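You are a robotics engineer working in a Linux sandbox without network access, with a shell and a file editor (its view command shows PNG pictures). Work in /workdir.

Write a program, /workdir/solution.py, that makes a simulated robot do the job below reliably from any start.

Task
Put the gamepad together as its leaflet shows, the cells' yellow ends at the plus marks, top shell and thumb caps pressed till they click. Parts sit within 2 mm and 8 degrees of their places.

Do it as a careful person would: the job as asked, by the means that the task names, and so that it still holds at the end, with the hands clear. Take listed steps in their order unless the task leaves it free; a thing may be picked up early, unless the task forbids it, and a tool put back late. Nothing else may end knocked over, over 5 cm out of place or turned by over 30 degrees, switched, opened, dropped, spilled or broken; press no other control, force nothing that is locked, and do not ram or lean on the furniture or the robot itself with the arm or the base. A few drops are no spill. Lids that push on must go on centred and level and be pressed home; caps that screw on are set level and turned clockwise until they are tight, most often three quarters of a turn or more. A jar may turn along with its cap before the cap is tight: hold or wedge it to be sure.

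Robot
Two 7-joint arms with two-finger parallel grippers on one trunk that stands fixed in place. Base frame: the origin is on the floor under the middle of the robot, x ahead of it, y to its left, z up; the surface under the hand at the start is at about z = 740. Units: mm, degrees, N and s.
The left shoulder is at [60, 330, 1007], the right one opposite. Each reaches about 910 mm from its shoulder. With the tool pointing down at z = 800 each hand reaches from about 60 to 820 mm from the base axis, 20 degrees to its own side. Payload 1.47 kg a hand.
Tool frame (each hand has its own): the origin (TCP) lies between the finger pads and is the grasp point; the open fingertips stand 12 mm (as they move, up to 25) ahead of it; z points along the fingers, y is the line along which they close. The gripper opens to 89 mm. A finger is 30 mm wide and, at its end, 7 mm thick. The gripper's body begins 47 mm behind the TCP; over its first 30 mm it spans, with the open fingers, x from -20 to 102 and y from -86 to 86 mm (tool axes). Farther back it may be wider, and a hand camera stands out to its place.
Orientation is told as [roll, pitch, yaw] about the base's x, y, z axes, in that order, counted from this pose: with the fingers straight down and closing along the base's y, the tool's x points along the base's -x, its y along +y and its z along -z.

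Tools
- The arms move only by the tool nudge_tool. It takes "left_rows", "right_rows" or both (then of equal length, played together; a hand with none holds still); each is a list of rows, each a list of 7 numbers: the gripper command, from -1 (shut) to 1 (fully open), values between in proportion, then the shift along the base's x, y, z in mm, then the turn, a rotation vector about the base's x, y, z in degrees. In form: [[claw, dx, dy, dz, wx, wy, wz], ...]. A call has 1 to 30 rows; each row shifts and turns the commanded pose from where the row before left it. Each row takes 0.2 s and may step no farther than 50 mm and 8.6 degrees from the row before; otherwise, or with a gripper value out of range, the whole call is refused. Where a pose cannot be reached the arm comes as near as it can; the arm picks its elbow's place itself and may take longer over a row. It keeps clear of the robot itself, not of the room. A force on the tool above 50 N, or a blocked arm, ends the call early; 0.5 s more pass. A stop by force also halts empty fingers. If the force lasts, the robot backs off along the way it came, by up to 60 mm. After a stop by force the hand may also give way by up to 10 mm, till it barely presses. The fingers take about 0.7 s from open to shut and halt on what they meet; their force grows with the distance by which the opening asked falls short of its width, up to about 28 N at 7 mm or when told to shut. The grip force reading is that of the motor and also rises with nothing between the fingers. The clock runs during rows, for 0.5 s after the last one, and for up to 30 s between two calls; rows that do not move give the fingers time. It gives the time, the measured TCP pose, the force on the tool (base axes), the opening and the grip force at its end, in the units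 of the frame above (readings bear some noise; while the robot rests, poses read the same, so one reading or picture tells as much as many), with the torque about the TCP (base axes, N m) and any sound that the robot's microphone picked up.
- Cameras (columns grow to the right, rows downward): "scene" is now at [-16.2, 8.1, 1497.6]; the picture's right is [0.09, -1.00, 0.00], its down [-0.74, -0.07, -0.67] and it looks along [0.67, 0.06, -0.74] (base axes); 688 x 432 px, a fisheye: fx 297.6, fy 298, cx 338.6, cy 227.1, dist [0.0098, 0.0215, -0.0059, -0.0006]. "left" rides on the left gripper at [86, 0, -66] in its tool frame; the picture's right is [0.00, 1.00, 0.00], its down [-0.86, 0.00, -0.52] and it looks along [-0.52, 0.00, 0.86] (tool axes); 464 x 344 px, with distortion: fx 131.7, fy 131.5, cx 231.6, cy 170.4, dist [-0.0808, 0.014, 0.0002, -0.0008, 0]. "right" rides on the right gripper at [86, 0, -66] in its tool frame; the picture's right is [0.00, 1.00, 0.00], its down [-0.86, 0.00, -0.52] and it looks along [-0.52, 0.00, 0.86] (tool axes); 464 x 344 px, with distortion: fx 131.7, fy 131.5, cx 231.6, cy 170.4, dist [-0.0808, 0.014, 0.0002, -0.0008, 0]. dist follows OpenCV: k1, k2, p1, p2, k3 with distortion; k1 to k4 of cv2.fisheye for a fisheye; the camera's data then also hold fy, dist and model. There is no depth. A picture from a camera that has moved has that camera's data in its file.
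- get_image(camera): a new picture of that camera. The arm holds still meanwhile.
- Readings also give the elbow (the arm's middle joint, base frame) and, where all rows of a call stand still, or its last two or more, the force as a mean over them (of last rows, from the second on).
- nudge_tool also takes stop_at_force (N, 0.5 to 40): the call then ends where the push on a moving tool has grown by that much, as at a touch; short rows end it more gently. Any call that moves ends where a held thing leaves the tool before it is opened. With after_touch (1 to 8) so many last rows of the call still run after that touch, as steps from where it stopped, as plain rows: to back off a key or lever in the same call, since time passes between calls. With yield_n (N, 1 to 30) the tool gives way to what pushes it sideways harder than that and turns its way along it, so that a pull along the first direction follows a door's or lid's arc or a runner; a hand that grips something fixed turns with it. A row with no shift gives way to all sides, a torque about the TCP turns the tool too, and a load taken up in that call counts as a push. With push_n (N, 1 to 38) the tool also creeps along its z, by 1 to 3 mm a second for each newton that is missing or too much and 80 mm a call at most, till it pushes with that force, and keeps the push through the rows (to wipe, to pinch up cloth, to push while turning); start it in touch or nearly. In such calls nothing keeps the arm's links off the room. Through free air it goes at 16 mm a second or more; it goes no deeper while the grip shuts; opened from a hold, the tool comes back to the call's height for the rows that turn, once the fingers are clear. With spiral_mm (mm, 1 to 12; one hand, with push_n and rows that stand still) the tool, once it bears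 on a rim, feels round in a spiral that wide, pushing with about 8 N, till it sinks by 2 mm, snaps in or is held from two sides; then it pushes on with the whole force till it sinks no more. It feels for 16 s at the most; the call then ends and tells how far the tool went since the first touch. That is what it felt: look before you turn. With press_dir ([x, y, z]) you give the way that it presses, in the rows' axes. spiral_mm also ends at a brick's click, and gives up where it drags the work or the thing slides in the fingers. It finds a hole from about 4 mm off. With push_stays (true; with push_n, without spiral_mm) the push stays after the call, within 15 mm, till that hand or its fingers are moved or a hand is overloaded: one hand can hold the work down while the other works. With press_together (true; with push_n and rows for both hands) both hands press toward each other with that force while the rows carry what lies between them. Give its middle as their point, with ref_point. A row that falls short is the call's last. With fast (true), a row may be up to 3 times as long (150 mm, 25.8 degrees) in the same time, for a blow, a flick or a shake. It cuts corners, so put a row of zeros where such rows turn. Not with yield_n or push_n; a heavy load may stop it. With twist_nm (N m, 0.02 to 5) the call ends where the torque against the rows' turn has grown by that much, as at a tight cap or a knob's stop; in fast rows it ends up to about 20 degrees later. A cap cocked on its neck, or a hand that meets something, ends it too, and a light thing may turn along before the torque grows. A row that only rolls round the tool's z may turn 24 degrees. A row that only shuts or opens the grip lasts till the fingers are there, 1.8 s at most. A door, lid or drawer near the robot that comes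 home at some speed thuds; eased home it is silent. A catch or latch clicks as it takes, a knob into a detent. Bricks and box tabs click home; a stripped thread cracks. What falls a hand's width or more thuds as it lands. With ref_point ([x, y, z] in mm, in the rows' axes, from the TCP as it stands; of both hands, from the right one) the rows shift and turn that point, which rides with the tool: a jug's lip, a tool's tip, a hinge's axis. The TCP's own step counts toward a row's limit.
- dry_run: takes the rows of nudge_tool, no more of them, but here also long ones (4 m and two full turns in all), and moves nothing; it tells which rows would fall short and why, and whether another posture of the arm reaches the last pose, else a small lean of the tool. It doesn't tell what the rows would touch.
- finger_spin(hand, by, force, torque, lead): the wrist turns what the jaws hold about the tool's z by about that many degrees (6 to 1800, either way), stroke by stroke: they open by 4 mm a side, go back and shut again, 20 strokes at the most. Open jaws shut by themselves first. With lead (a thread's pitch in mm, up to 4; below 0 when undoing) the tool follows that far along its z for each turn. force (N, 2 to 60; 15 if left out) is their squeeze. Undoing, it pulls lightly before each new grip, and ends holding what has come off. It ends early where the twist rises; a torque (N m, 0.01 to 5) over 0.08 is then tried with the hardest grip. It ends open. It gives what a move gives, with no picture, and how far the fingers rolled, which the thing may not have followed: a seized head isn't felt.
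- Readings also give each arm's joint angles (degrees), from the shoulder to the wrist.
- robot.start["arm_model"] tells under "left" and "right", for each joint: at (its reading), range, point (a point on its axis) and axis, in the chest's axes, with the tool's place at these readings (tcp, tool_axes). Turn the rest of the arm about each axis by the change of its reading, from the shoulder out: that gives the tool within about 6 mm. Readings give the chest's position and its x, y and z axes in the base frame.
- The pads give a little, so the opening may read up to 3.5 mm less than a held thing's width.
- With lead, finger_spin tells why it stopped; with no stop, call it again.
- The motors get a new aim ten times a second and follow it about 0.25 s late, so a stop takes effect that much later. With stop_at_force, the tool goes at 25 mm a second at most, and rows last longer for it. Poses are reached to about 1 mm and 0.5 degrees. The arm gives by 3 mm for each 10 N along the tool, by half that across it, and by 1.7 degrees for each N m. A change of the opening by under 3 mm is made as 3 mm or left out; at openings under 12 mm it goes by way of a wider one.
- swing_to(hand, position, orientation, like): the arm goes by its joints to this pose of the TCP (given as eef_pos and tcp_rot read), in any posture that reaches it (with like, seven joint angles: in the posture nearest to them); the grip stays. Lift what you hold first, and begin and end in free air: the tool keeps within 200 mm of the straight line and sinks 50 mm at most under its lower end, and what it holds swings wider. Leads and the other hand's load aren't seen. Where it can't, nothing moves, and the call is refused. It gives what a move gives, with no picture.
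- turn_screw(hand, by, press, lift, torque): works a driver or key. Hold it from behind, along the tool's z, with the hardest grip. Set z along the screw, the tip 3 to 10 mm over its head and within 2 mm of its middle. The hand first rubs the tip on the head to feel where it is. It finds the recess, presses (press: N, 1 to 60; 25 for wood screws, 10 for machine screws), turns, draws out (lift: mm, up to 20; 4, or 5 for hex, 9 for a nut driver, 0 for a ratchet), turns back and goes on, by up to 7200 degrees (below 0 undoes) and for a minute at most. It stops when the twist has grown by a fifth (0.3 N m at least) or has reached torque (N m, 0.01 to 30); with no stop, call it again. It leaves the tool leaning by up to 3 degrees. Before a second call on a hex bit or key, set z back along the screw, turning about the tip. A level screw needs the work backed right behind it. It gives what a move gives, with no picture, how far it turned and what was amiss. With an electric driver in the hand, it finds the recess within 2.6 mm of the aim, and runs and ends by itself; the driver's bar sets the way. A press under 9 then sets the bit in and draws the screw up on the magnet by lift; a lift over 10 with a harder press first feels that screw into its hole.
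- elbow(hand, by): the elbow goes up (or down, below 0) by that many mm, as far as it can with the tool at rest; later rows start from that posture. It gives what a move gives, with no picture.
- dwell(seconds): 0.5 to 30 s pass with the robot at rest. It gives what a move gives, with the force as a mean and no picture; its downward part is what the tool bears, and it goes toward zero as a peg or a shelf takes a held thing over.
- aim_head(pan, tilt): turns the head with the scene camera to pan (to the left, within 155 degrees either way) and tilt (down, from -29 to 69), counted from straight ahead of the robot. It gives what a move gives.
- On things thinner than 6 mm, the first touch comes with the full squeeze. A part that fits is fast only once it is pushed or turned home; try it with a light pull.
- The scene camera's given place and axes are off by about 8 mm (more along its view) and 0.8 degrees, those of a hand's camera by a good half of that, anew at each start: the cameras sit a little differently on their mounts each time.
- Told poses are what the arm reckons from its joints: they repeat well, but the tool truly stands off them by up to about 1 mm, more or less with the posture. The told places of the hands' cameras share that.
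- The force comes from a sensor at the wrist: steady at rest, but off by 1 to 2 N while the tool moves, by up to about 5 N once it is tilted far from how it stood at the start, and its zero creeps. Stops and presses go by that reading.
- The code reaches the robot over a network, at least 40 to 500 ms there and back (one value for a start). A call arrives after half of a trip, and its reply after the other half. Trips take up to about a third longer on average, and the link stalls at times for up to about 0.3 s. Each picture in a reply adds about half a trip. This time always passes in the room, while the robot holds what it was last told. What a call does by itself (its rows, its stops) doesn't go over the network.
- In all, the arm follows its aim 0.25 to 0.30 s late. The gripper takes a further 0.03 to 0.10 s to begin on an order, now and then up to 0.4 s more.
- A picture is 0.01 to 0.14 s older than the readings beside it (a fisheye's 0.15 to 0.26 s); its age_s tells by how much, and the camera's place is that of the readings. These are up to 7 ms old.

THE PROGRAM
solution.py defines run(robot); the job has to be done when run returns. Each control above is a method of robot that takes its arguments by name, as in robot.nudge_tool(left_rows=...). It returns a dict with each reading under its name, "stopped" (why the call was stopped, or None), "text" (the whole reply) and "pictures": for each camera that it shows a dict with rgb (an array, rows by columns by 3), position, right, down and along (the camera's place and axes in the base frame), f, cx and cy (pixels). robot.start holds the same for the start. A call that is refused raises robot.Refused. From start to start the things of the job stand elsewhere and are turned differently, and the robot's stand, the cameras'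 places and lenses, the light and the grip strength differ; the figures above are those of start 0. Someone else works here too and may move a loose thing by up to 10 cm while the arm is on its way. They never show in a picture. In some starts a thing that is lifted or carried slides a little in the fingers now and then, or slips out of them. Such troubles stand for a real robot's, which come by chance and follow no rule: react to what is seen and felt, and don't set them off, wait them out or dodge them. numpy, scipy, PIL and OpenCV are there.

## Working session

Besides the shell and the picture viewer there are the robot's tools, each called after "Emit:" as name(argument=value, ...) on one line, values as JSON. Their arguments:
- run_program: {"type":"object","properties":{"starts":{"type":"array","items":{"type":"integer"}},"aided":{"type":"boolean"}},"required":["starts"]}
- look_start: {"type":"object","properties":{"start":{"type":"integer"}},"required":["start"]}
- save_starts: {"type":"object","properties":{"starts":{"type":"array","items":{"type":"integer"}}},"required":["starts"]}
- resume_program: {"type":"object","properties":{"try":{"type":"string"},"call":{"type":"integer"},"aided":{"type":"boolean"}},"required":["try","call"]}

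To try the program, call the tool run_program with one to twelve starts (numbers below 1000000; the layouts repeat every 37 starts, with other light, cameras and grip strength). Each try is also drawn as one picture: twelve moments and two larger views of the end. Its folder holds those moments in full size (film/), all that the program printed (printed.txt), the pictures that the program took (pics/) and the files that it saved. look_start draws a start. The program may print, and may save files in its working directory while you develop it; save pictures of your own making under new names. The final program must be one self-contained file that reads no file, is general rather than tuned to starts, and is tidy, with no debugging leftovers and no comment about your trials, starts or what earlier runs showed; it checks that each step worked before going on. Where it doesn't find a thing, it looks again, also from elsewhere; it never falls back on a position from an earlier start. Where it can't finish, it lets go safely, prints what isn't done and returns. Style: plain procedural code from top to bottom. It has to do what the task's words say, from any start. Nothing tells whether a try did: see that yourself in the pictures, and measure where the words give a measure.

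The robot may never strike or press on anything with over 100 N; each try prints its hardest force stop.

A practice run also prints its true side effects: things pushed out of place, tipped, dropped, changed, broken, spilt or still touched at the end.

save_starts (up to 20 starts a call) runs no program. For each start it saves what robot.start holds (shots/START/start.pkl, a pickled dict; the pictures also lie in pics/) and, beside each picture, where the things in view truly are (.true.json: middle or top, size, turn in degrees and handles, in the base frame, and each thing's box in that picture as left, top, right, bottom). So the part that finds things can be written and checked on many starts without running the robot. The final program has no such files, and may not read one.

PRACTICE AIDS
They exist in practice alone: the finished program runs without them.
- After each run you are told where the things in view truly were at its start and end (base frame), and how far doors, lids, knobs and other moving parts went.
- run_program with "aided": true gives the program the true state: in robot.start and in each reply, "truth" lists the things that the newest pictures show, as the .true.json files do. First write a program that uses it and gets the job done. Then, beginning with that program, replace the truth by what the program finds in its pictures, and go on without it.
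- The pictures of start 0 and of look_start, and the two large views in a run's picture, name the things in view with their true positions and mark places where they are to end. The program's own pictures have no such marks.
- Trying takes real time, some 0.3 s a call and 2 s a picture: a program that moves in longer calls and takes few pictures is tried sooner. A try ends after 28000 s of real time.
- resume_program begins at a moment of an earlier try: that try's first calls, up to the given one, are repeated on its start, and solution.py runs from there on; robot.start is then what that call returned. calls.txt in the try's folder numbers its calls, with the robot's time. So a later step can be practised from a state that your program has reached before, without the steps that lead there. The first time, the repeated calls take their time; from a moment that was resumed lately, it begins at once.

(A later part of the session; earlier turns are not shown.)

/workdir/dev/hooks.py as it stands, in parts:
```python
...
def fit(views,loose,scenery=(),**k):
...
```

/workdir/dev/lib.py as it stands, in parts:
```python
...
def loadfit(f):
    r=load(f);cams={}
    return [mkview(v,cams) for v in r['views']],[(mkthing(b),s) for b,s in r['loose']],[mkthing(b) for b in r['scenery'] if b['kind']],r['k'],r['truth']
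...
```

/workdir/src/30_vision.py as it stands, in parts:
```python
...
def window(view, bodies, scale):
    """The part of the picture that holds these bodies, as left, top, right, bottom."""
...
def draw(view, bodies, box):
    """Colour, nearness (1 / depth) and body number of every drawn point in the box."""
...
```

Emit:
run_program(starts=[2,3,4], aided=true)

```text
start 2: the program ran to its end; ended at 103 s after 78 calls; force stops 0; side effects: none; picture: runs/010_start2/film.png
truly, at the start (base frame, mm): rumble motor middle [618.0, 226.0, 754.0], turned -78.0 degrees; battery cell middle [556.0, 187.0, 749.0], turned -78.0 degrees; rumble motor middle [628.0, 176.0, 754.0], turned -78.0 degrees; battery cell middle [517.0, 178.0, 749.0], turned -78.0 degrees; speaker middle [590.0, 194.0, 749.0], turned -78.0 degrees; gamepad board middle [712.0, 176.0, 755.0], turned -90.0 degrees; plug-in stick module middle [645.0, -174.0, 756.0], turned -85.0 degrees; plug-in stick module middle [649.0, -228.0, 756.0], turned -85.0 degrees; direction pad middle [523.0, -184.0, 754.0], turned -85.0 degrees; button pad middle [527.0, -238.0, 755.0], turned -85.0 degrees; menu key strip middle [585.0, -206.0, 754.0], turned -85.0 degrees; top shell middle [673.0, -9.0, 751.0], turned -102.0 degrees; red thumb cap middle [709.0, -170.0, 751.0], turned -85.0 degrees; red thumb cap middle [713.0, -222.0, 751.0], turned -85.0 degrees; inner parts tray middle [568.0, 189.0, 744.0], turned -78.0 degrees; lower shell middle [530.0, -20.0, 758.0], turned -90.0 degrees
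truly, at the end (base frame, mm): rumble motor middle [618.0, 226.0, 754.0], turned -78.0 degrees; battery cell middle [556.0, 187.0, 749.0], turned -78.0 degrees; rumble motor middle [628.0, 176.0, 754.0], turned -78.0 degrees; battery cell middle [517.0, 178.0, 749.0], turned -78.0 degrees; speaker middle [590.0, 194.0, 749.0], turned -78.0 degrees; gamepad board middle [712.0, 176.0, 755.0], turned -90.0 degrees; plug-in stick module middle [645.0, -174.0, 756.0], turned -85.0 degrees; plug-in stick module middle [649.0, -228.0, 756.0], turned -85.0 degrees; direction pad middle [523.0, -184.0, 754.0], turned -85.0 degrees; button pad middle [527.0, -238.0, 755.0], turned -85.0 degrees; menu key strip middle [585.0, -206.0, 754.0], turned -85.0 degrees; top shell middle [673.0, -9.0, 751.0], turned -102.0 degrees; red thumb cap middle [709.0, -170.0, 751.0], turned -85.0 degrees; red thumb cap middle [713.0, -222.0, 751.0], turned -85.0 degrees; lower shell middle [530.0, -20.0, 758.0], turned -90.0 degrees; keys tray middle [619.0, -203.0, 744.0], turned -85.0 degrees
still 11 (0.0 -0.1 0.3|0.0 -0.3 0.1) (0.0 -0.1 0.3|0.0 -0.3 0.1) (0.0 -0.1 0.3|0.0 -0.3 0.1)
down1 20 (-0.1 0.0 0.1|0.0 -0.3 0.1) (0.0 0.0 0.0|0.0 -0.3 0.1) (-0.1 0.0 0.1|0.0 -0.3 0.1) (-0.1 0.0 0.1|0.0 -0.3 0.1) (0.0 0.2 0.0|0.0 -0.3 0.1) (-0.1 0.0 -0.2|0.0 -0.3 0.1) (-0.2 0.0 0.0|0.0 -0.3 0.1) (-0.3 0.0 -0.3|0.0 -0.3 0.1)
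up1 29 (-0.2 -0.2 -0.1|0.0 -0.3 0.1) (-0.4 0.1 0.0|0.0 -0.3 0.1) (-0.3 0.2 0.1|0.0 -0.3 0.1) (-0.1 0.1 0.3|0.0 -0.3 0.1) (-0.1 0.1 0.3|0.0 -0.3 0.1) (-0.2 0.4 0.1|0.0 -0.3 0.1) (-0.1 0.4 0.3|0.0 -0.3 0.1) (0.0 0.2 0.3|0.0 -0.3 0.1)
down5 35 (0.1 0.4 0.2|0.0 -0.3 0.1) (0.3 -0.2 0.7|0.0 -0.3 0.1) (0.4 0.3 0.1|0.0 -0.3 0.1)
x+ 44 (0.1 0.3 0.3|0.0 -0.3 0.1) (-0.2 0.3 0.3|0.0 -0.3 0.1) (0.6 0.3 0.6|0.0 -0.3 0.1) (0.2 0.3 0.6|0.0 -0.3 0.1) (-0.1 0.3 0.6|0.0 -0.3 0.1) (-0.4 0.3 0.6|0.0 -0.3 0.1) (0.3 0.3 0.5|0.0 -0.3 0.1) (-0.1 0.4 0.5|0.0 -0.3 0.1)
x- 52 (0.2 0.3 0.5|0.0 -0.3 0.1) (0.5 0.3 0.5|0.0 -0.3 0.1) (-0.2 0.2 0.4|0.0 -0.3 0.1) (0.2 0.2 0.4|0.0 -0.3 0.1) (0.5 0.2 0.4|0.0 -0.3 0.1) (-0.1 0.3 0.2|0.0 -0.3 0.1) (0.2 0.4 0.3|0.0 -0.3 0.1) (0.5 0.4 0.3|0.0 -0.3 0.1)
y+ 61 (0.5 0.1 0.3|0.0 -0.3 0.1) (0.5 -0.2 0.3|0.0 -0.3 0.1) (0.3 0.6 0.5|0.0 -0.3 0.1) (0.3 0.1 0.4|0.0 -0.3 0.1) (0.3 -0.2 0.4|0.0 -0.3 0.1) (0.5 0.5 0.7|0.0 -0.3 0.1) (0.4 0.2 0.5|0.0 -0.3 0.1) (0.4 -0.1 0.5|0.0 -0.3 0.1)
y- 70 (0.4 0.2 0.5|0.0 -0.3 0.1) (0.4 0.5 0.5|0.0 -0.3 0.1) (0.5 -0.3 0.5|0.0 -0.3 0.1) (0.5 0.1 0.5|0.0 -0.3 0.1) (0.5 0.4 0.6|0.0 -0.3 0.1) (0.3 -0.3 0.3|0.0 -0.3 0.1) (0.3 0.1 0.5|0.0 -0.3 0.1) (0.3 0.3 0.5|0.0 -0.3 0.1)
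updown 74 (0.4 0.4 0.4|0.0 -0.3 0.1) (0.2 0.2 0.5|0.0 -0.3 0.1) (0.1 0.2 0.6|0.0 -0.3 0.1)
x+updown 82 (0.2 0.3 0.6|0.1 -0.3 0.1) (0.7 0.3 0.7|0.1 -0.3 0.1) (0.3 0.2 0.2|0.0 -0.3 0.1) (0.2 0.2 0.0|0.0 -0.3 0.1) (0.2 0.2 -0.1|0.0 -0.3 0.1)
y+updown 89 (0.4 0.0 -0.1|0.0 -0.3 0.1) (0.1 -0.2 0.2|0.0 -0.3 0.1) (0.4 -0.1 0.1|0.0 -0.3 0.1) (0.4 0.3 0.4|0.0 -0.3 0.1) (0.3 -0.1 0.0|0.0 -0.3 0.1)
down5 93 (-0.6 -0.1 0.1|0.0 -0.3 0.1) (0.0 0.2 0.6|0.0 -0.3 0.1)
wiggle 99 (-0.1 0.2 0.4|0.0 -0.3 0.1) (-0.2 0.9 0.3|0.0 -0.3 0.1) (0.2 -0.0 0.4|0.0 -0.3 0.1)
down5f 103 (0.4 0.1 0.1|0.0 -0.3 0.1) (-0.5 0.1 0.3|0.0 -0.3 0.1)
90.68601059913635 102.6

start 3: the program ran to its end; ended at 108 s after 78 calls; force stops 0; side effects: none; picture: runs/010_start3/film.png
truly, at the start (base frame, mm): rumble motor middle [663.0, 197.0, 754.0], turned -81.0 degrees; battery cell middle [600.0, 162.0, 749.0], turned -81.0 degrees; rumble motor middle [671.0, 146.0, 754.0], turned -81.0 degrees; battery cell middle [560.0, 156.0, 749.0], turned -81.0 degrees; speaker middle [634.0, 167.0, 749.0], turned -81.0 degrees; gamepad board middle [779.0, 187.0, 755.0], turned -98.0 degrees; plug-in stick module middle [667.0, -179.0, 756.0], turned -98.0 degrees; plug-in stick module middle [660.0, -233.0, 756.0], turned -98.0 degrees; direction pad middle [546.0, -163.0, 754.0], turned -98.0 degrees; button pad middle [539.0, -216.0, 755.0], turned -98.0 degrees; menu key strip middle [602.0, -198.0, 754.0], turned -98.0 degrees; top shell middle [709.0, -21.0, 751.0], turned -86.0 degrees; red thumb cap middle [730.0, -189.0, 751.0], turned -98.0 degrees; red thumb cap middle [723.0, -241.0, 751.0], turned -98.0 degrees; green plug middle [541.0, -325.0, 746.0], turned -180.0 degrees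; yellow plug middle [584.0, -325.0, 746.0], turned -180.0 degrees
truly, at the end (base frame, mm): rumble motor middle [663.0, 197.0, 754.0], turned -81.0 degrees; battery cell middle [600.0, 162.0, 749.0], turned -81.0 degrees; rumble motor middle [671.0, 146.0, 754.0], turned -81.0 degrees; battery cell middle [560.0, 156.0, 749.0], turned -81.0 degrees; speaker middle [634.0, 167.0, 749.0], turned -81.0 degrees; gamepad board middle [779.0, 187.0, 755.0], turned -98.0 degrees; plug-in stick module middle [667.0, -179.0, 756.0], turned -98.0 degrees; plug-in stick module middle [660.0, -233.0, 756.0], turned -98.0 degrees; direction pad middle [546.0, -163.0, 754.0], turned -98.0 degrees; button pad middle [539.0, -216.0, 755.0], turned -98.0 degrees; menu key strip middle [602.0, -198.0, 754.0], turned -98.0 degrees; top shell middle [709.0, -21.0, 751.0], turned -86.0 degrees; red thumb cap middle [730.0, -189.0, 751.0], turned -98.0 degrees; red thumb cap middle [723.0, -241.0, 751.0], turned -98.0 degrees; lower shell middle [580.0, -20.0, 758.0], turned -90.0 degrees; keys tray middle [636.0, -202.0, 744.0], turned -98.0 degrees
still 12 (-0.1 -0.1 0.1|0.1 0.0 0.0) (-0.1 -0.1 0.0|0.1 0.0 0.0) (-0.1 -0.1 0.0|0.1 0.0 0.0)
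down1 21 (-0.1 0.0 -0.2|0.1 0.0 0.0) (-0.1 0.1 -0.1|0.1 0.0 0.0) (-0.2 -0.1 -0.1|0.1 0.0 0.0) (-0.3 0.1 -0.2|0.1 0.0 0.0) (-0.2 -0.1 0.0|0.1 0.0 0.0) (-0.1 0.0 -0.1|0.1 0.0 0.0) (-0.1 -0.1 -0.1|0.1 0.0 0.0) (-0.3 -0.2 -0.3|0.1 0.0 0.0)
up1 31 (-0.3 0.0 0.0|0.1 0.0 0.0) (-0.2 -0.1 -0.1|0.1 0.0 0.0) (-0.3 -0.2 -0.3|0.1 0.0 0.0) (-0.2 0.1 0.0|0.1 0.0 0.0) (-0.2 -0.1 -0.3|0.1 0.0 0.0) (-0.2 -0.1 0.1|0.1 0.0 0.0) (-0.1 0.2 -0.2|0.1 0.0 0.0) (0.1 0.0 0.1|0.1 0.0 0.0)
down5 37 (0.3 0.1 0.3|0.1 0.0 0.0) (0.4 0.0 -0.1|0.1 0.0 0.0) (0.4 0.1 0.2|0.1 0.0 0.0)
x+ 46 (0.1 0.1 0.3|0.1 0.0 0.0) (-0.2 0.1 0.3|0.1 0.0 0.0) (0.5 -0.3 0.4|0.1 0.0 0.0) (0.2 -0.2 0.4|0.1 0.0 0.0) (-0.2 -0.2 0.4|0.1 0.0 0.0) (-0.4 -0.2 0.4|0.1 0.0 0.0) (0.5 -0.4 0.4|0.1 0.0 0.0) (0.1 -0.3 0.5|0.1 0.0 0.0)
x- 55 (0.4 -0.3 0.5|0.1 0.0 0.0) (0.7 -0.3 0.5|0.1 0.0 0.0) (-0.3 -0.2 0.4|0.1 0.0 0.0) (0.1 -0.3 0.4|0.1 0.0 0.0) (0.4 -0.3 0.4|0.1 0.0 0.0) (-0.2 0.0 0.3|0.1 0.0 0.0) (0.1 0.0 0.4|0.1 0.0 0.0) (0.4 0.0 0.4|0.1 0.0 0.0)
y+ 65 (0.4 -0.3 0.4|0.1 0.0 0.0) (0.4 -0.6 0.4|0.1 0.0 0.0) (0.5 0.1 0.4|0.1 0.0 0.1) (0.5 -0.3 0.5|0.1 0.0 0.0) (0.5 -0.6 0.5|0.1 0.0 0.0) (0.0 0.5 0.4|0.1 0.0 0.1) (0.1 0.1 0.4|0.1 0.0 0.0) (0.1 -0.2 0.4|0.1 0.0 0.0)
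y- 74 (0.1 0.1 0.4|0.1 0.0 0.0) (0.1 0.4 0.4|0.1 0.0 0.0) (0.1 0.7 0.4|0.1 0.0 0.0) (-0.1 -0.2 0.6|0.1 0.0 0.0) (-0.1 0.2 0.6|0.1 0.0 0.0) (0.7 0.5 0.6|0.1 0.0 0.1) (0.4 -0.3 0.3|0.1 0.0 0.0) (0.4 0.1 0.3|0.1 0.0 0.0)
updown 79 (0.6 0.2 0.2|0.1 0.0 0.0) (0.0 0.5 0.6|0.1 0.0 0.0) (0.1 0.0 0.5|0.1 0.0 0.0)
x+updown 86 (0.1 0.3 -0.5|0.1 0.0 0.0) (0.3 0.0 -0.3|0.1 0.1 0.0) (0.3 -0.1 0.3|0.1 0.0 0.0) (-0.1 -0.2 0.1|0.1 0.1 0.0) (0.3 0.3 0.4|0.1 0.1 0.0)
y+updown 94 (0.4 -0.1 -0.2|0.1 0.1 0.0) (0.5 0.4 -0.1|0.1 0.1 0.0) (0.5 0.2 0.4|0.1 0.1 0.0) (0.1 0.4 0.3|0.1 0.1 0.1) (0.3 0.1 0.3|0.1 0.0 0.0)
down5 98 (0.3 -0.1 0.2|0.1 0.0 0.0) (0.0 0.1 0.1|0.1 0.0 0.0)
wiggle 104 (-0.1 -0.3 0.6|0.1 0.0 0.0) (0.6 0.4 -0.3|0.1 0.0 0.0) (-0.1 -0.2 0.5|0.1 0.0 0.0)
down5f 108 (-0.1 -0.0 0.1|0.1 0.1 0.0) (0.3 -0.0 0.3|0.1 0.0 0.0)
96.14496397972107 108.0

start 4: the program ran to its end; ended at 96 s after 78 calls; force stops 0; side effects: none; picture: runs/010_start4/film.png
truly, at the start (base frame, mm): rumble motor middle [717.0, 201.0, 754.0], turned -89.0 degrees; battery cell middle [649.0, 175.0, 749.0], turned -89.0 degrees; rumble motor middle [718.0, 149.0, 754.0], turned -89.0 degrees; battery cell middle [609.0, 174.0, 749.0], turned -89.0 degrees; speaker middle [684.0, 175.0, 749.0], turned -89.0 degrees; gamepad board middle [808.0, 189.0, 755.0], turned -80.0 degrees; plug-in stick module middle [706.0, -165.0, 756.0], turned -88.0 degrees; plug-in stick module middle [707.0, -219.0, 756.0], turned -88.0 degrees; direction pad middle [584.0, -169.0, 754.0], turned -88.0 degrees; button pad middle [586.0, -223.0, 755.0], turned -88.0 degrees; menu key strip middle [645.0, -194.0, 754.0], turned -88.0 degrees; top shell middle [768.0, -18.0, 751.0], turned -87.0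 degrees; red thumb cap middle [770.0, -165.0, 751.0], turned -88.0 degrees; red thumb cap middle [771.0, -217.0, 751.0], turned -88.0 degrees; green plug middle [591.0, -325.0, 746.0], turned -180.0 degrees; yellow plug middle [634.0, -325.0, 746.0], turned -180.0 degrees
truly, at the end (base frame, mm): rumble motor middle [717.0, 201.0, 754.0], turned -89.0 degrees; battery cell middle [649.0, 175.0, 749.0], turned -89.0 degrees; rumble motor middle [718.0, 149.0, 754.0], turned -89.0 degrees; battery cell middle [609.0, 174.0, 749.0], turned -89.0 degrees; speaker middle [684.0, 175.0, 749.0], turned -89.0 degrees; gamepad board middle [808.0, 189.0, 755.0], turned -80.0 degrees; plug-in stick module middle [706.0, -165.0, 756.0], turned -88.0 degrees; plug-in stick module middle [707.0, -219.0, 756.0], turned -88.0 degrees; direction pad middle [584.0, -169.0, 754.0], turned -88.0 degrees; button pad middle [586.0, -223.0, 755.0], turned -88.0 degrees; top shell middle [768.0, -18.0, 751.0], turned -87.0 degrees; red thumb cap middle [770.0, -165.0, 751.0], turned -88.0 degrees; red thumb cap middle [771.0, -217.0, 751.0], turned -88.0 degrees; lower shell middle [630.0, -20.0, 758.0], turned -90.0 degrees; keys tray middle [679.0, -193.0, 744.0], turned -88.0 degrees; inner parts tray middle [662.0, 175.0, 744.0], turned -89.0 degrees
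still 14 (0.0 0.0 0.1|0.0 0.1 -0.3) (0.0 0.0 0.1|0.0 0.1 -0.3) (0.0 0.0 0.0|0.0 0.1 -0.3)
down1 22 (-0.2 -0.1 -0.1|0.0 0.1 -0.3) (0.2 -0.1 -0.3|0.0 0.1 -0.3) (-0.3 -0.1 0.1|0.0 0.1 -0.3) (-0.3 -0.1 -0.1|0.0 0.1 -0.3) (-0.2 -0.3 -0.3|0.0 0.1 -0.3) (-0.2 -0.2 -0.1|0.0 0.1 -0.3) (-0.1 -0.2 -0.5|0.0 0.1 -0.3) (-0.2 -0.3 -0.6|0.0 0.1 -0.3)
up1 30 (-0.1 -0.2 -0.6|0.0 0.1 -0.3) (-0.1 -0.2 -0.4|0.0 0.1 -0.3) (-0.2 0.1 -0.3|0.0 0.1 -0.3) (-0.4 0.0 -0.2|0.0 0.1 -0.3) (-0.2 0.1 -0.2|0.0 0.1 -0.3) (-0.3 0.2 -0.3|0.0 0.1 -0.3) (0.0 0.2 0.1|0.0 0.1 -0.3) (0.0 0.2 -0.3|0.0 0.1 -0.3)
down5 35 (-0.1 -0.5 -0.6|0.0 0.1 -0.3) (0.3 -0.3 -0.4|0.0 0.1 -0.3) (0.2 -0.1 -0.6|0.0 0.1 -0.3)
x+ 43 (-0.1 -0.1 -0.4|0.0 0.1 -0.3) (-0.4 -0.1 -0.5|0.0 0.1 -0.3) (0.3 -0.7 -0.4|0.0 0.1 -0.3) (0.0 -0.6 -0.4|0.0 0.1 -0.3) (-0.3 -0.6 -0.4|0.0 0.1 -0.3) (-0.6 -0.6 -0.4|0.0 0.1 -0.3) (0.3 0.0 -0.5|0.0 0.1 -0.3) (-0.2 0.0 -0.5|0.0 0.1 -0.3)
x- 51 (0.1 0.0 -0.5|0.0 0.1 -0.3) (0.4 0.0 -0.5|0.0 0.1 -0.3) (-0.1 0.3 -0.3|0.0 0.1 -0.3) (0.1 0.1 -0.4|0.0 0.1 -0.3) (0.0 -0.6 -0.6|0.0 0.1 -0.3) (0.2 -0.6 -0.6|0.0 0.1 -0.3) (-0.6 0.0 -0.7|0.0 0.1 -0.3) (-0.1 -0.1 -0.7|0.0 0.1 -0.3)
y+ 58 (-0.2 -0.4 -0.7|0.0 0.1 -0.3) (0.4 -0.0 -0.6|0.0 0.1 -0.3) (0.5 -0.3 -0.6|0.0 0.1 -0.3) (0.5 -0.6 -0.6|0.0 0.1 -0.3) (0.5 -0.9 -0.6|0.0 0.1 -0.3) (-0.2 0.2 -0.5|0.0 0.1 -0.3) (-0.1 -0.2 -0.5|0.0 0.1 -0.3) (-0.1 -0.5 -0.5|0.0 0.1 -0.3)
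y- 66 (-0.1 -0.2 -0.5|0.0 0.1 -0.3) (-0.1 0.1 -0.5|0.0 0.1 -0.3) (-0.1 0.4 -0.5|0.0 0.1 -0.3) (0.6 -0.6 -0.6|0.0 0.1 -0.3) (0.6 -0.2 -0.6|0.0 0.1 -0.3) (0.6 0.1 -0.6|0.0 0.1 -0.3) (0.1 -0.5 -0.7|0.0 0.1 -0.3) (0.1 -0.1 -0.7|0.0 0.1 -0.3)
updown 70 (0.2 0.0 -0.6|0.0 0.1 -0.3) (0.2 0.0 -0.3|0.0 0.1 -0.3) (0.1 -0.1 -0.7|0.0 0.1 -0.3)
x+updown 77 (-0.1 -0.1 -0.5|0.0 0.1 -0.3) (-0.1 0.0 -0.3|0.0 0.1 -0.3) (0.4 -0.3 -0.2|0.0 0.1 -0.3) (-0.1 -0.1 -0.6|0.0 0.1 -0.3) (-0.1 0.0 -0.7|0.0 0.1 -0.3)
y+updown 84 (0.1 -0.3 -0.1|0.0 0.1 -0.3) (-0.2 0.3 -1.1|0.0 0.1 -0.3) (-0.4 -0.2 -0.3|0.0 0.1 -0.3) (-0.3 -0.5 -0.7|0.0 0.1 -0.3) (0.2 -0.0 -0.6|0.0 0.1 -0.3)
down5 87 (0.5 -0.3 -0.7|0.0 0.1 -0.3) (0.3 -0.0 -0.4|0.0 0.1 -0.3)
wiggle 93 (0.4 -0.1 -0.4|0.0 0.1 -0.3) (0.0 -0.5 -0.8|0.0 0.1 -0.3) (-0.2 0.2 -0.3|0.0 0.1 -0.3)
down5f 96 (-0.1 0.2 -0.3|0.0 0.1 -0.3) (0.0 0.3 -0.2|0.0 0.1 -0.3)
85.53134226799011 96.2
```

```bash
cd /workdir; ls runs | tail -3; cat runs/010*/printed.txt; tail -1 runs/011*/printed.txt runs/012*/printed.txt
```

```text
010_start2
010_start3
010_start4
still 11 (0.0 -0.1 0.3|0.0 -0.3 0.1) (0.0 -0.1 0.3|0.0 -0.3 0.1) (0.0 -0.1 0.3|0.0 -0.3 0.1)
down1 20 (-0.1 0.0 0.1|0.0 -0.3 0.1) (0.0 0.0 0.0|0.0 -0.3 0.1) (-0.1 0.0 0.1|0.0 -0.3 0.1) (-0.1 0.0 0.1|0.0 -0.3 0.1) (0.0 0.2 0.0|0.0 -0.3 0.1) (-0.1 0.0 -0.2|0.0 -0.3 0.1) (-0.2 0.0 0.0|0.0 -0.3 0.1) (-0.3 0.0 -0.3|0.0 -0.3 0.1)
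up1 29 (-0.2 -0.2 -0.1|0.0 -0.3 0.1) (-0.4 0.1 0.0|0.0 -0.3 0.1) (-0.3 0.2 0.1|0.0 -0.3 0.1) (-0.1 0.1 0.3|0.0 -0.3 0.1) (-0.1 0.1 0.3|0.0 -0.3 0.1) (-0.2 0.4 0.1|0.0 -0.3 0.1) (-0.1 0.4 0.3|0.0 -0.3 0.1) (0.0 0.2 0.3|0.0 -0.3 0.1)
down5 35 (0.1 0.4 0.2|0.0 -0.3 0.1) (0.3 -0.2 0.7|0.0 -0.3 0.1) (0.4 0.3 0.1|0.0 -0.3 0.1)
x+ 44 (0.1 0.3 0.3|0.0 -0.3 0.1) (-0.2 0.3 0.3|0.0 -0.3 0.1) (0.6 0.3 0.6|0.0 -0.3 0.1) (0.2 0.3 0.6|0.0 -0.3 0.1) (-0.1 0.3 0.6|0.0 -0.3 0.1) (-0.4 0.3 0.6|0.0 -0.3 0.1) (0.3 0.3 0.5|0.0 -0.3 0.1) (-0.1 0.4 0.5|0.0 -0.3 0.1)
x- 52 (0.2 0.3 0.5|0.0 -0.3 0.1) (0.5 0.3 0.5|0.0 -0.3 0.1) (-0.2 0.2 0.4|0.0 -0.3 0.1) (0.2 0.2 0.4|0.0 -0.3 0.1) (0.5 0.2 0.4|0.0 -0.3 0.1) (-0.1 0.3 0.2|0.0 -0.3 0.1) (0.2 0.4 0.3|0.0 -0.3 0.1) (0.5 0.4 0.3|0.0 -0.3 0.1)
y+ 61 (0.5 0.1 0.3|0.0 -0.3 0.1) (0.5 -0.2 0.3|0.0 -0.3 0.1) (0.3 0.6 0.5|0.0 -0.3 0.1) (0.3 0.1 0.4|0.0 -0.3 0.1) (0.3 -0.2 0.4|0.0 -0.3 0.1) (0.5 0.5 0.7|0.0 -0.3 0.1) (0.4 0.2 0.5|0.0 -0.3 0.1) (0.4 -0.1 0.5|0.0 -0.3 0.1)
y- 70 (0.4 0.2 0.5|0.0 -0.3 0.1) (0.4 0.5 0.5|0.0 -0.3 0.1) (0.5 -0.3 0.5|0.0 -0.3 0.1) (0.5 0.1 0.5|0.0 -0.3 0.1) (0.5 0.4 0.6|0.0 -0.3 0.1) (0.3 -0.3 0.3|0.0 -0.3 0.1) (0.3 0.1 0.5|0.0 -0.3 0.1) (0.3 0.3 0.5|0.0 -0.3 0.1)
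updown 74 (0.4 0.4 0.4|0.0 -0.3 0.1) (0.2 0.2 0.5|0.0 -0.3 0.1) (0.1 0.2 0.6|0.0 -0.3 0.1)
x+updown 82 (0.2 0.3 0.6|0.1 -0.3 0.1) (0.7 0.3 0.7|0.1 -0.3 0.1) (0.3 0.2 0.2|0.0 -0.3 0.1) (0.2 0.2 0.0|0.0 -0.3 0.1) (0.2 0.2 -0.1|0.0 -0.3 0.1)
y+updown 89 (0.4 0.0 -0.1|0.0 -0.3 0.1) (0.1 -0.2 0.2|0.0 -0.3 0.1) (0.4 -0.1 0.1|0.0 -0.3 0.1) (0.4 0.3 0.4|0.0 -0.3 0.1) (0.3 -0.1 0.0|0.0 -0.3 0.1)
down5 93 (-0.6 -0.1 0.1|0.0 -0.3 0.1) (0.0 0.2 0.6|0.0 -0.3 0.1)
wiggle 99 (-0.1 0.2 0.4|0.0 -0.3 0.1) (-0.2 0.9 0.3|0.0 -0.3 0.1) (0.2 -0.0 0.4|0.0 -0.3 0.1)
down5f 103 (0.4 0.1 0.1|0.0 -0.3 0.1) (-0.5 0.1 0.3|0.0 -0.3 0.1)
90.68601059913635 102.6
still 12 (-0.1 -0.1 0.1|0.1 0.0 0.0) (-0.1 -0.1 0.0|0.1 0.0 0.0) (-0.1 -0.1 0.0|0.1 0.0 0.0)
down1 21 (-0.1 0.0 -0.2|0.1 0.0 0.0) (-0.1 0.1 -0.1|0.1 0.0 0.0) (-0.2 -0.1 -0.1|0.1 0.0 0.0) (-0.3 0.1 -0.2|0.1 0.0 0.0) (-0.2 -0.1 0.0|0.1 0.0 0.0) (-0.1 0.0 -0.1|0.1 0.0 0.0) (-0.1 -0.1 -0.1|0.1 0.0 0.0) (-0.3 -0.2 -0.3|0.1 0.0 0.0)
up1 31 (-0.3 0.0 0.0|0.1 0.0 0.0) (-0.2 -0.1 -0.1|0.1 0.0 0.0) (-0.3 -0.2 -0.3|0.1 0.0 0.0) (-0.2 0.1 0.0|0.1 0.0 0.0) (-0.2 -0.1 -0.3|0.1 0.0 0.0) (-0.2 -0.1 0.1|0.1 0.0 0.0) (-0.1 0.2 -0.2|0.1 0.0 0.0) (0.1 0.0 0.1|0.1 0.0 0.0)
down5 37 (0.3 0.1 0.3|0.1 0.0 0.0) (0.4 0.0 -0.1|0.1 0.0 0.0) (0.4 0.1 0.2|0.1 0.0 0.0)
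x+ 46 (0.1 0.1 0.3|0.1 0.0 0.0) (-0.2 0.1 0.3|0.1 0.0 0.0) (0.5 -0.3 0.4|0.1 0.0 0.0) (0.2 -0.2 0.4|0.1 0.0 0.0) (-0.2 -0.2 0.4|0.1 0.0 0.0) (-0.4 -0.2 0.4|0.1 0.0 0.0) (0.5 -0.4 0.4|0.1 0.0 0.0) (0.1 -0.3 0.5|0.1 0.0 0.0)
x- 55 (0.4 -0.3 0.5|0.1 0.0 0.0) (0.7 -0.3 0.5|0.1 0.0 0.0) (-0.3 -0.2 0.4|0.1 0.0 0.0) (0.1 -0.3 0.4|0.1 0.0 0.0) (0.4 -0.3 0.4|0.1 0.0 0.0) (-0.2 0.0 0.3|0.1 0.0 0.0) (0.1 0.0 0.4|0.1 0.0 0.0) (0.4 0.0 0.4|0.1 0.0 0.0)
y+ 65 (0.4 -0.3 0.4|0.1 0.0 0.0) (0.4 -0.6 0.4|0.1 0.0 0.0) (0.5 0.1 0.4|0.1 0.0 0.1) (0.5 -0.3 0.5|0.1 0.0 0.0) (0.5 -0.6 0.5|0.1 0.0 0.0) (0.0 0.5 0.4|0.1 0.0 0.1) (0.1 0.1 0.4|0.1 0.0 0.0) (0.1 -0.2 0.4|0.1 0.0 0.0)
y- 74 (0.1 0.1 0.4|0.1 0.0 0.0) (0.1 0.4 0.4|0.1 0.0 0.0) (0.1 0.7 0.4|0.1 0.0 0.0) (-0.1 -0.2 0.6|0.1 0.0 0.0) (-0.1 0.2 0.6|0.1 0.0 0.0) (0.7 0.5 0.6|0.1 0.0 0.1) (0.4 -0.3 0.3|0.1 0.0 0.0) (0.4 0.1 0.3|0.1 0.0 0.0)
updown 79 (0.6 0.2 0.2|0.1 0.0 0.0) (0.0 0.5 0.6|0.1 0.0 0.0) (0.1 0.0 0.5|0.1 0.0 0.0)
x+updown 86 (0.1 0.3 -0.5|0.1 0.0 0.0) (0.3 0.0 -0.3|0.1 0.1 0.0) (0.3 -0.1 0.3|0.1 0.0 0.0) (-0.1 -0.2 0.1|0.1 0.1 0.0) (0.3 0.3 0.4|0.1 0.1 0.0)
y+updown 94 (0.4 -0.1 -0.2|0.1 0.1 0.0) (0.5 0.4 -0.1|0.1 0.1 0.0) (0.5 0.2 0.4|0.1 0.1 0.0) (0.1 0.4 0.3|0.1 0.1 0.1) (0.3 0.1 0.3|0.1 0.0 0.0)
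down5 98 (0.3 -0.1 0.2|0.1 0.0 0.0) (0.0 0.1 0.1|0.1 0.0 0.0)
wiggle 104 (-0.1 -0.3 0.6|0.1 0.0 0.0) (0.6 0.4 -0.3|0.1 0.0 0.0) (-0.1 -0.2 0.5|0.1 0.0 0.0)
down5f 108 (-0.1 -0.0 0.1|0.1 0.1 0.0) (0.3 -0.0 0.3|0.1 0.0 0.0)
96.14496397972107 108.0
still 14 (0.0 0.0 0.1|0.0 0.1 -0.3) (0.0 0.0 0.1|0.0 0.1 -0.3) (0.0 0.0 0.0|0.0 0.1 -0.3)
down1 22 (-0.2 -0.1 -0.1|0.0 0.1 -0.3) (0.2 -0.1 -0.3|0.0 0.1 -0.3) (-0.3 -0.1 0.1|0.0 0.1 -0.3) (-0.3 -0.1 -0.1|0.0 0.1 -0.3) (-0.2 -0.3 -0.3|0.0 0.1 -0.3) (-0.2 -0.2 -0.1|0.0 0.1 -0.3) (-0.1 -0.2 -0.5|0.0 0.1 -0.3) (-0.2 -0.3 -0.6|0.0 0.1 -0.3)
up1 30 (-0.1 -0.2 -0.6|0.0 0.1 -0.3) (-0.1 -0.2 -0.4|0.0 0.1 -0.3) (-0.2 0.1 -0.3|0.0 0.1 -0.3) (-0.4 0.0 -0.2|0.0 0.1 -0.3) (-0.2 0.1 -0.2|0.0 0.1 -0.3) (-0.3 0.2 -0.3|0.0 0.1 -0.3) (0.0 0.2 0.1|0.0 0.1 -0.3) (0.0 0.2 -0.3|0.0 0.1 -0.3)
down5 35 (-0.1 -0.5 -0.6|0.0 0.1 -0.3) (0.3 -0.3 -0.4|0.0 0.1 -0.3) (0.2 -0.1 -0.6|0.0 0.1 -0.3)
x+ 43 (-0.1 -0.1 -0.4|0.0 0.1 -0.3) (-0.4 -0.1 -0.5|0.0 0.1 -0.3) (0.3 -0.7 -0.4|0.0 0.1 -0.3) (0.0 -0.6 -0.4|0.0 0.1 -0.3) (-0.3 -0.6 -0.4|0.0 0.1 -0.3) (-0.6 -0.6 -0.4|0.0 0.1 -0.3) (0.3 0.0 -0.5|0.0 0.1 -0.3) (-0.2 0.0 -0.5|0.0 0.1 -0.3)
x- 51 (0.1 0.0 -0.5|0.0 0.1 -0.3) (0.4 0.0 -0.5|0.0 0.1 -0.3) (-0.1 0.3 -0.3|0.0 0.1 -0.3) (0.1 0.1 -0.4|0.0 0.1 -0.3) (0.0 -0.6 -0.6|0.0 0.1 -0.3) (0.2 -0.6 -0.6|0.0 0.1 -0.3) (-0.6 0.0 -0.7|0.0 0.1 -0.3) (-0.1 -0.1 -0.7|0.0 0.1 -0.3)
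y+ 58 (-0.2 -0.4 -0.7|0.0 0.1 -0.3) (0.4 -0.0 -0.6|0.0 0.1 -0.3) (0.5 -0.3 -0.6|0.0 0.1 -0.3) (0.5 -0.6 -0.6|0.0 0.1 -0.3) (0.5 -0.9 -0.6|0.0 0.1 -0.3) (-0.2 0.2 -0.5|0.0 0.1 -0.3) (-0.1 -0.2 -0.5|0.0 0.1 -0.3) (-0.1 -0.5 -0.5|0.0 0.1 -0.3)
y- 66 (-0.1 -0.2 -0.5|0.0 0.1 -0.3) (-0.1 0.1 -0.5|0.0 0.1 -0.3) (-0.1 0.4 -0.5|0.0 0.1 -0.3) (0.6 -0.6 -0.6|0.0 0.1 -0.3) (0.6 -0.2 -0.6|0.0 0.1 -0.3) (0.6 0.1 -0.6|0.0 0.1 -0.3) (0.1 -0.5 -0.7|0.0 0.1 -0.3) (0.1 -0.1 -0.7|0.0 0.1 -0.3)
updown 70 (0.2 0.0 -0.6|0.0 0.1 -0.3) (0.2 0.0 -0.3|0.0 0.1 -0.3) (0.1 -0.1 -0.7|0.0 0.1 -0.3)
x+updown 77 (-0.1 -0.1 -0.5|0.0 0.1 -0.3) (-0.1 0.0 -0.3|0.0 0.1 -0.3) (0.4 -0.3 -0.2|0.0 0.1 -0.3) (-0.1 -0.1 -0.6|0.0 0.1 -0.3) (-0.1 0.0 -0.7|0.0 0.1 -0.3)
y+updown 84 (0.1 -0.3 -0.1|0.0 0.1 -0.3) (-0.2 0.3 -1.1|0.0 0.1 -0.3) (-0.4 -0.2 -0.3|0.0 0.1 -0.3) (-0.3 -0.5 -0.7|0.0 0.1 -0.3) (0.2 -0.0 -0.6|0.0 0.1 -0.3)
down5 87 (0.5 -0.3 -0.7|0.0 0.1 -0.3) (0.3 -0.0 -0.4|0.0 0.1 -0.3)
wiggle 93 (0.4 -0.1 -0.4|0.0 0.1 -0.3) (0.0 -0.5 -0.8|0.0 0.1 -0.3) (-0.2 0.2 -0.3|0.0 0.1 -0.3)
down5f 96 (-0.1 0.2 -0.3|0.0 0.1 -0.3) (0.0 0.3 -0.2|0.0 0.1 -0.3)
85.53134226799011 96.2tail: option used in invalid context -- 1
```

```bash
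cd /workdir/dev && export OMP_NUM_THREADS=1 OPENBLAS_NUM_THREADS=1 && cat > t5.py <<'E'
from lib import *
# measured brightness of held faces by normal direction
rows=[]
for n in(6,12,18,24,30,44,50,56,62,68,80,86,36,74):
    V,L,S,k,tr=loadfit(f'../runs/009_start2/fit{n:03d}.pkl');fit(V,L,S,**k);v=V[0];b=L[0][0]
    box=window(v,[b],1)
    m=dict(b['mesh']);nn=m['normals']@b['pose'][:3,:3].T
    B=[b]+S+v['fingers']
    col,near,own=draw(v,B,box)
    up=(nn@v['tool'][2,:3]);m2=dict(m,colours=np.float32((nn*.5+.5)/(0.6+0.4*up[:,None])))
    nrm=draw(v,[dict(b,mesh=m2)]+B[1:],box)[0]*2-1
    I=v['image'][box[1]:box[3],box[0]:box[2]]
    c=col[1::3,1::3];N=nrm[1::3,1::3];o=own[1::3,1::3];kk=np.ones((3,3),'u1')
    ok=(cv2.erode((o==0).astype('u1'),kk)>0)
    alb=c/(0.6+0.4*N[...,2:])
    r=I.sum(2)/alb.sum(2)
    f=lambda s:('%.2f(%d)'%(np.median(r[s]),s.sum()) if s.sum()>3 else '-')
    fi=cv2.erode((o>=len(B)-2).astype('u1'),kk)>0;ho=cv2.erode(((o>0)&(o<len(B)-2)).astype('u1'),kk)>0
    print(b['kind'],'top',f(ok&(N[...,2]>.8)),'front',f(ok&(N[...,0]<-.8)),'side',f(ok&(np.abs(N[...,1])>.6)),'finger',np.median(I[fi],0),'host ratio %.2f'%np.median(I.sum(2)[ho]/c.sum(2)[ho]) if ho.any() else '')
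E
python3 t5.py
```

```text
speaker top 0.13(167) front 0.30(59) side 0.19(22) finger [0.13 0.13 0.12] host ratio 0.24
motor top 0.30(258) front 0.25(156) side 0.09(47) finger [0.12 0.12 0.11] host ratio 0.20
motor top 0.36(245) front 0.24(155) side 0.09(54) finger [0.13 0.14 0.12] host ratio 0.31
cell top 0.19(205) front 0.38(51) side 0.17(117) finger [0.11 0.11 0.1 ] host ratio 0.25
cell top 0.19(217) front 0.42(46) side 0.17(112) finger [0.11 0.11 0.1 ] host ratio 0.32
stick module top 0.48(223) front 0.48(171) side - finger [0.15 0.17 0.16] host ratio 0.61
stick module top 0.55(209) front 0.53(193) side - finger [0.16 0.17 0.17] host ratio 0.67
direction pad top 0.40(456) front 0.46(253) side 0.30(61) finger [0.16 0.17 0.16] host ratio 0.65
menu strip top 0.28(113) front 0.58(74) side 0.01(9) finger [0.16 0.16 0.16] host ratio 0.64
button pad top 0.25(291) front 0.37(215) side 0.40(119) finger [0.14 0.15 0.14] host ratio 0.59
thumb cap top 0.38(228) front 0.44(45) side 0.37(18) finger [0.2 0.2 0.2] host ratio 0.81
thumb cap top 0.37(226) front 0.47(40) side 0.26(15) finger [0.21 0.2  0.2 ] host ratio 0.70
board top 0.53(5432) front 0.25(510) side 0.25(212) finger [0.13 0.14 0.13] host ratio 0.59
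top shell top 0.99(11875) front 0.80(560) side 0.60(101) finger [0.18 0.18 0.17] host ratio 0.91
```

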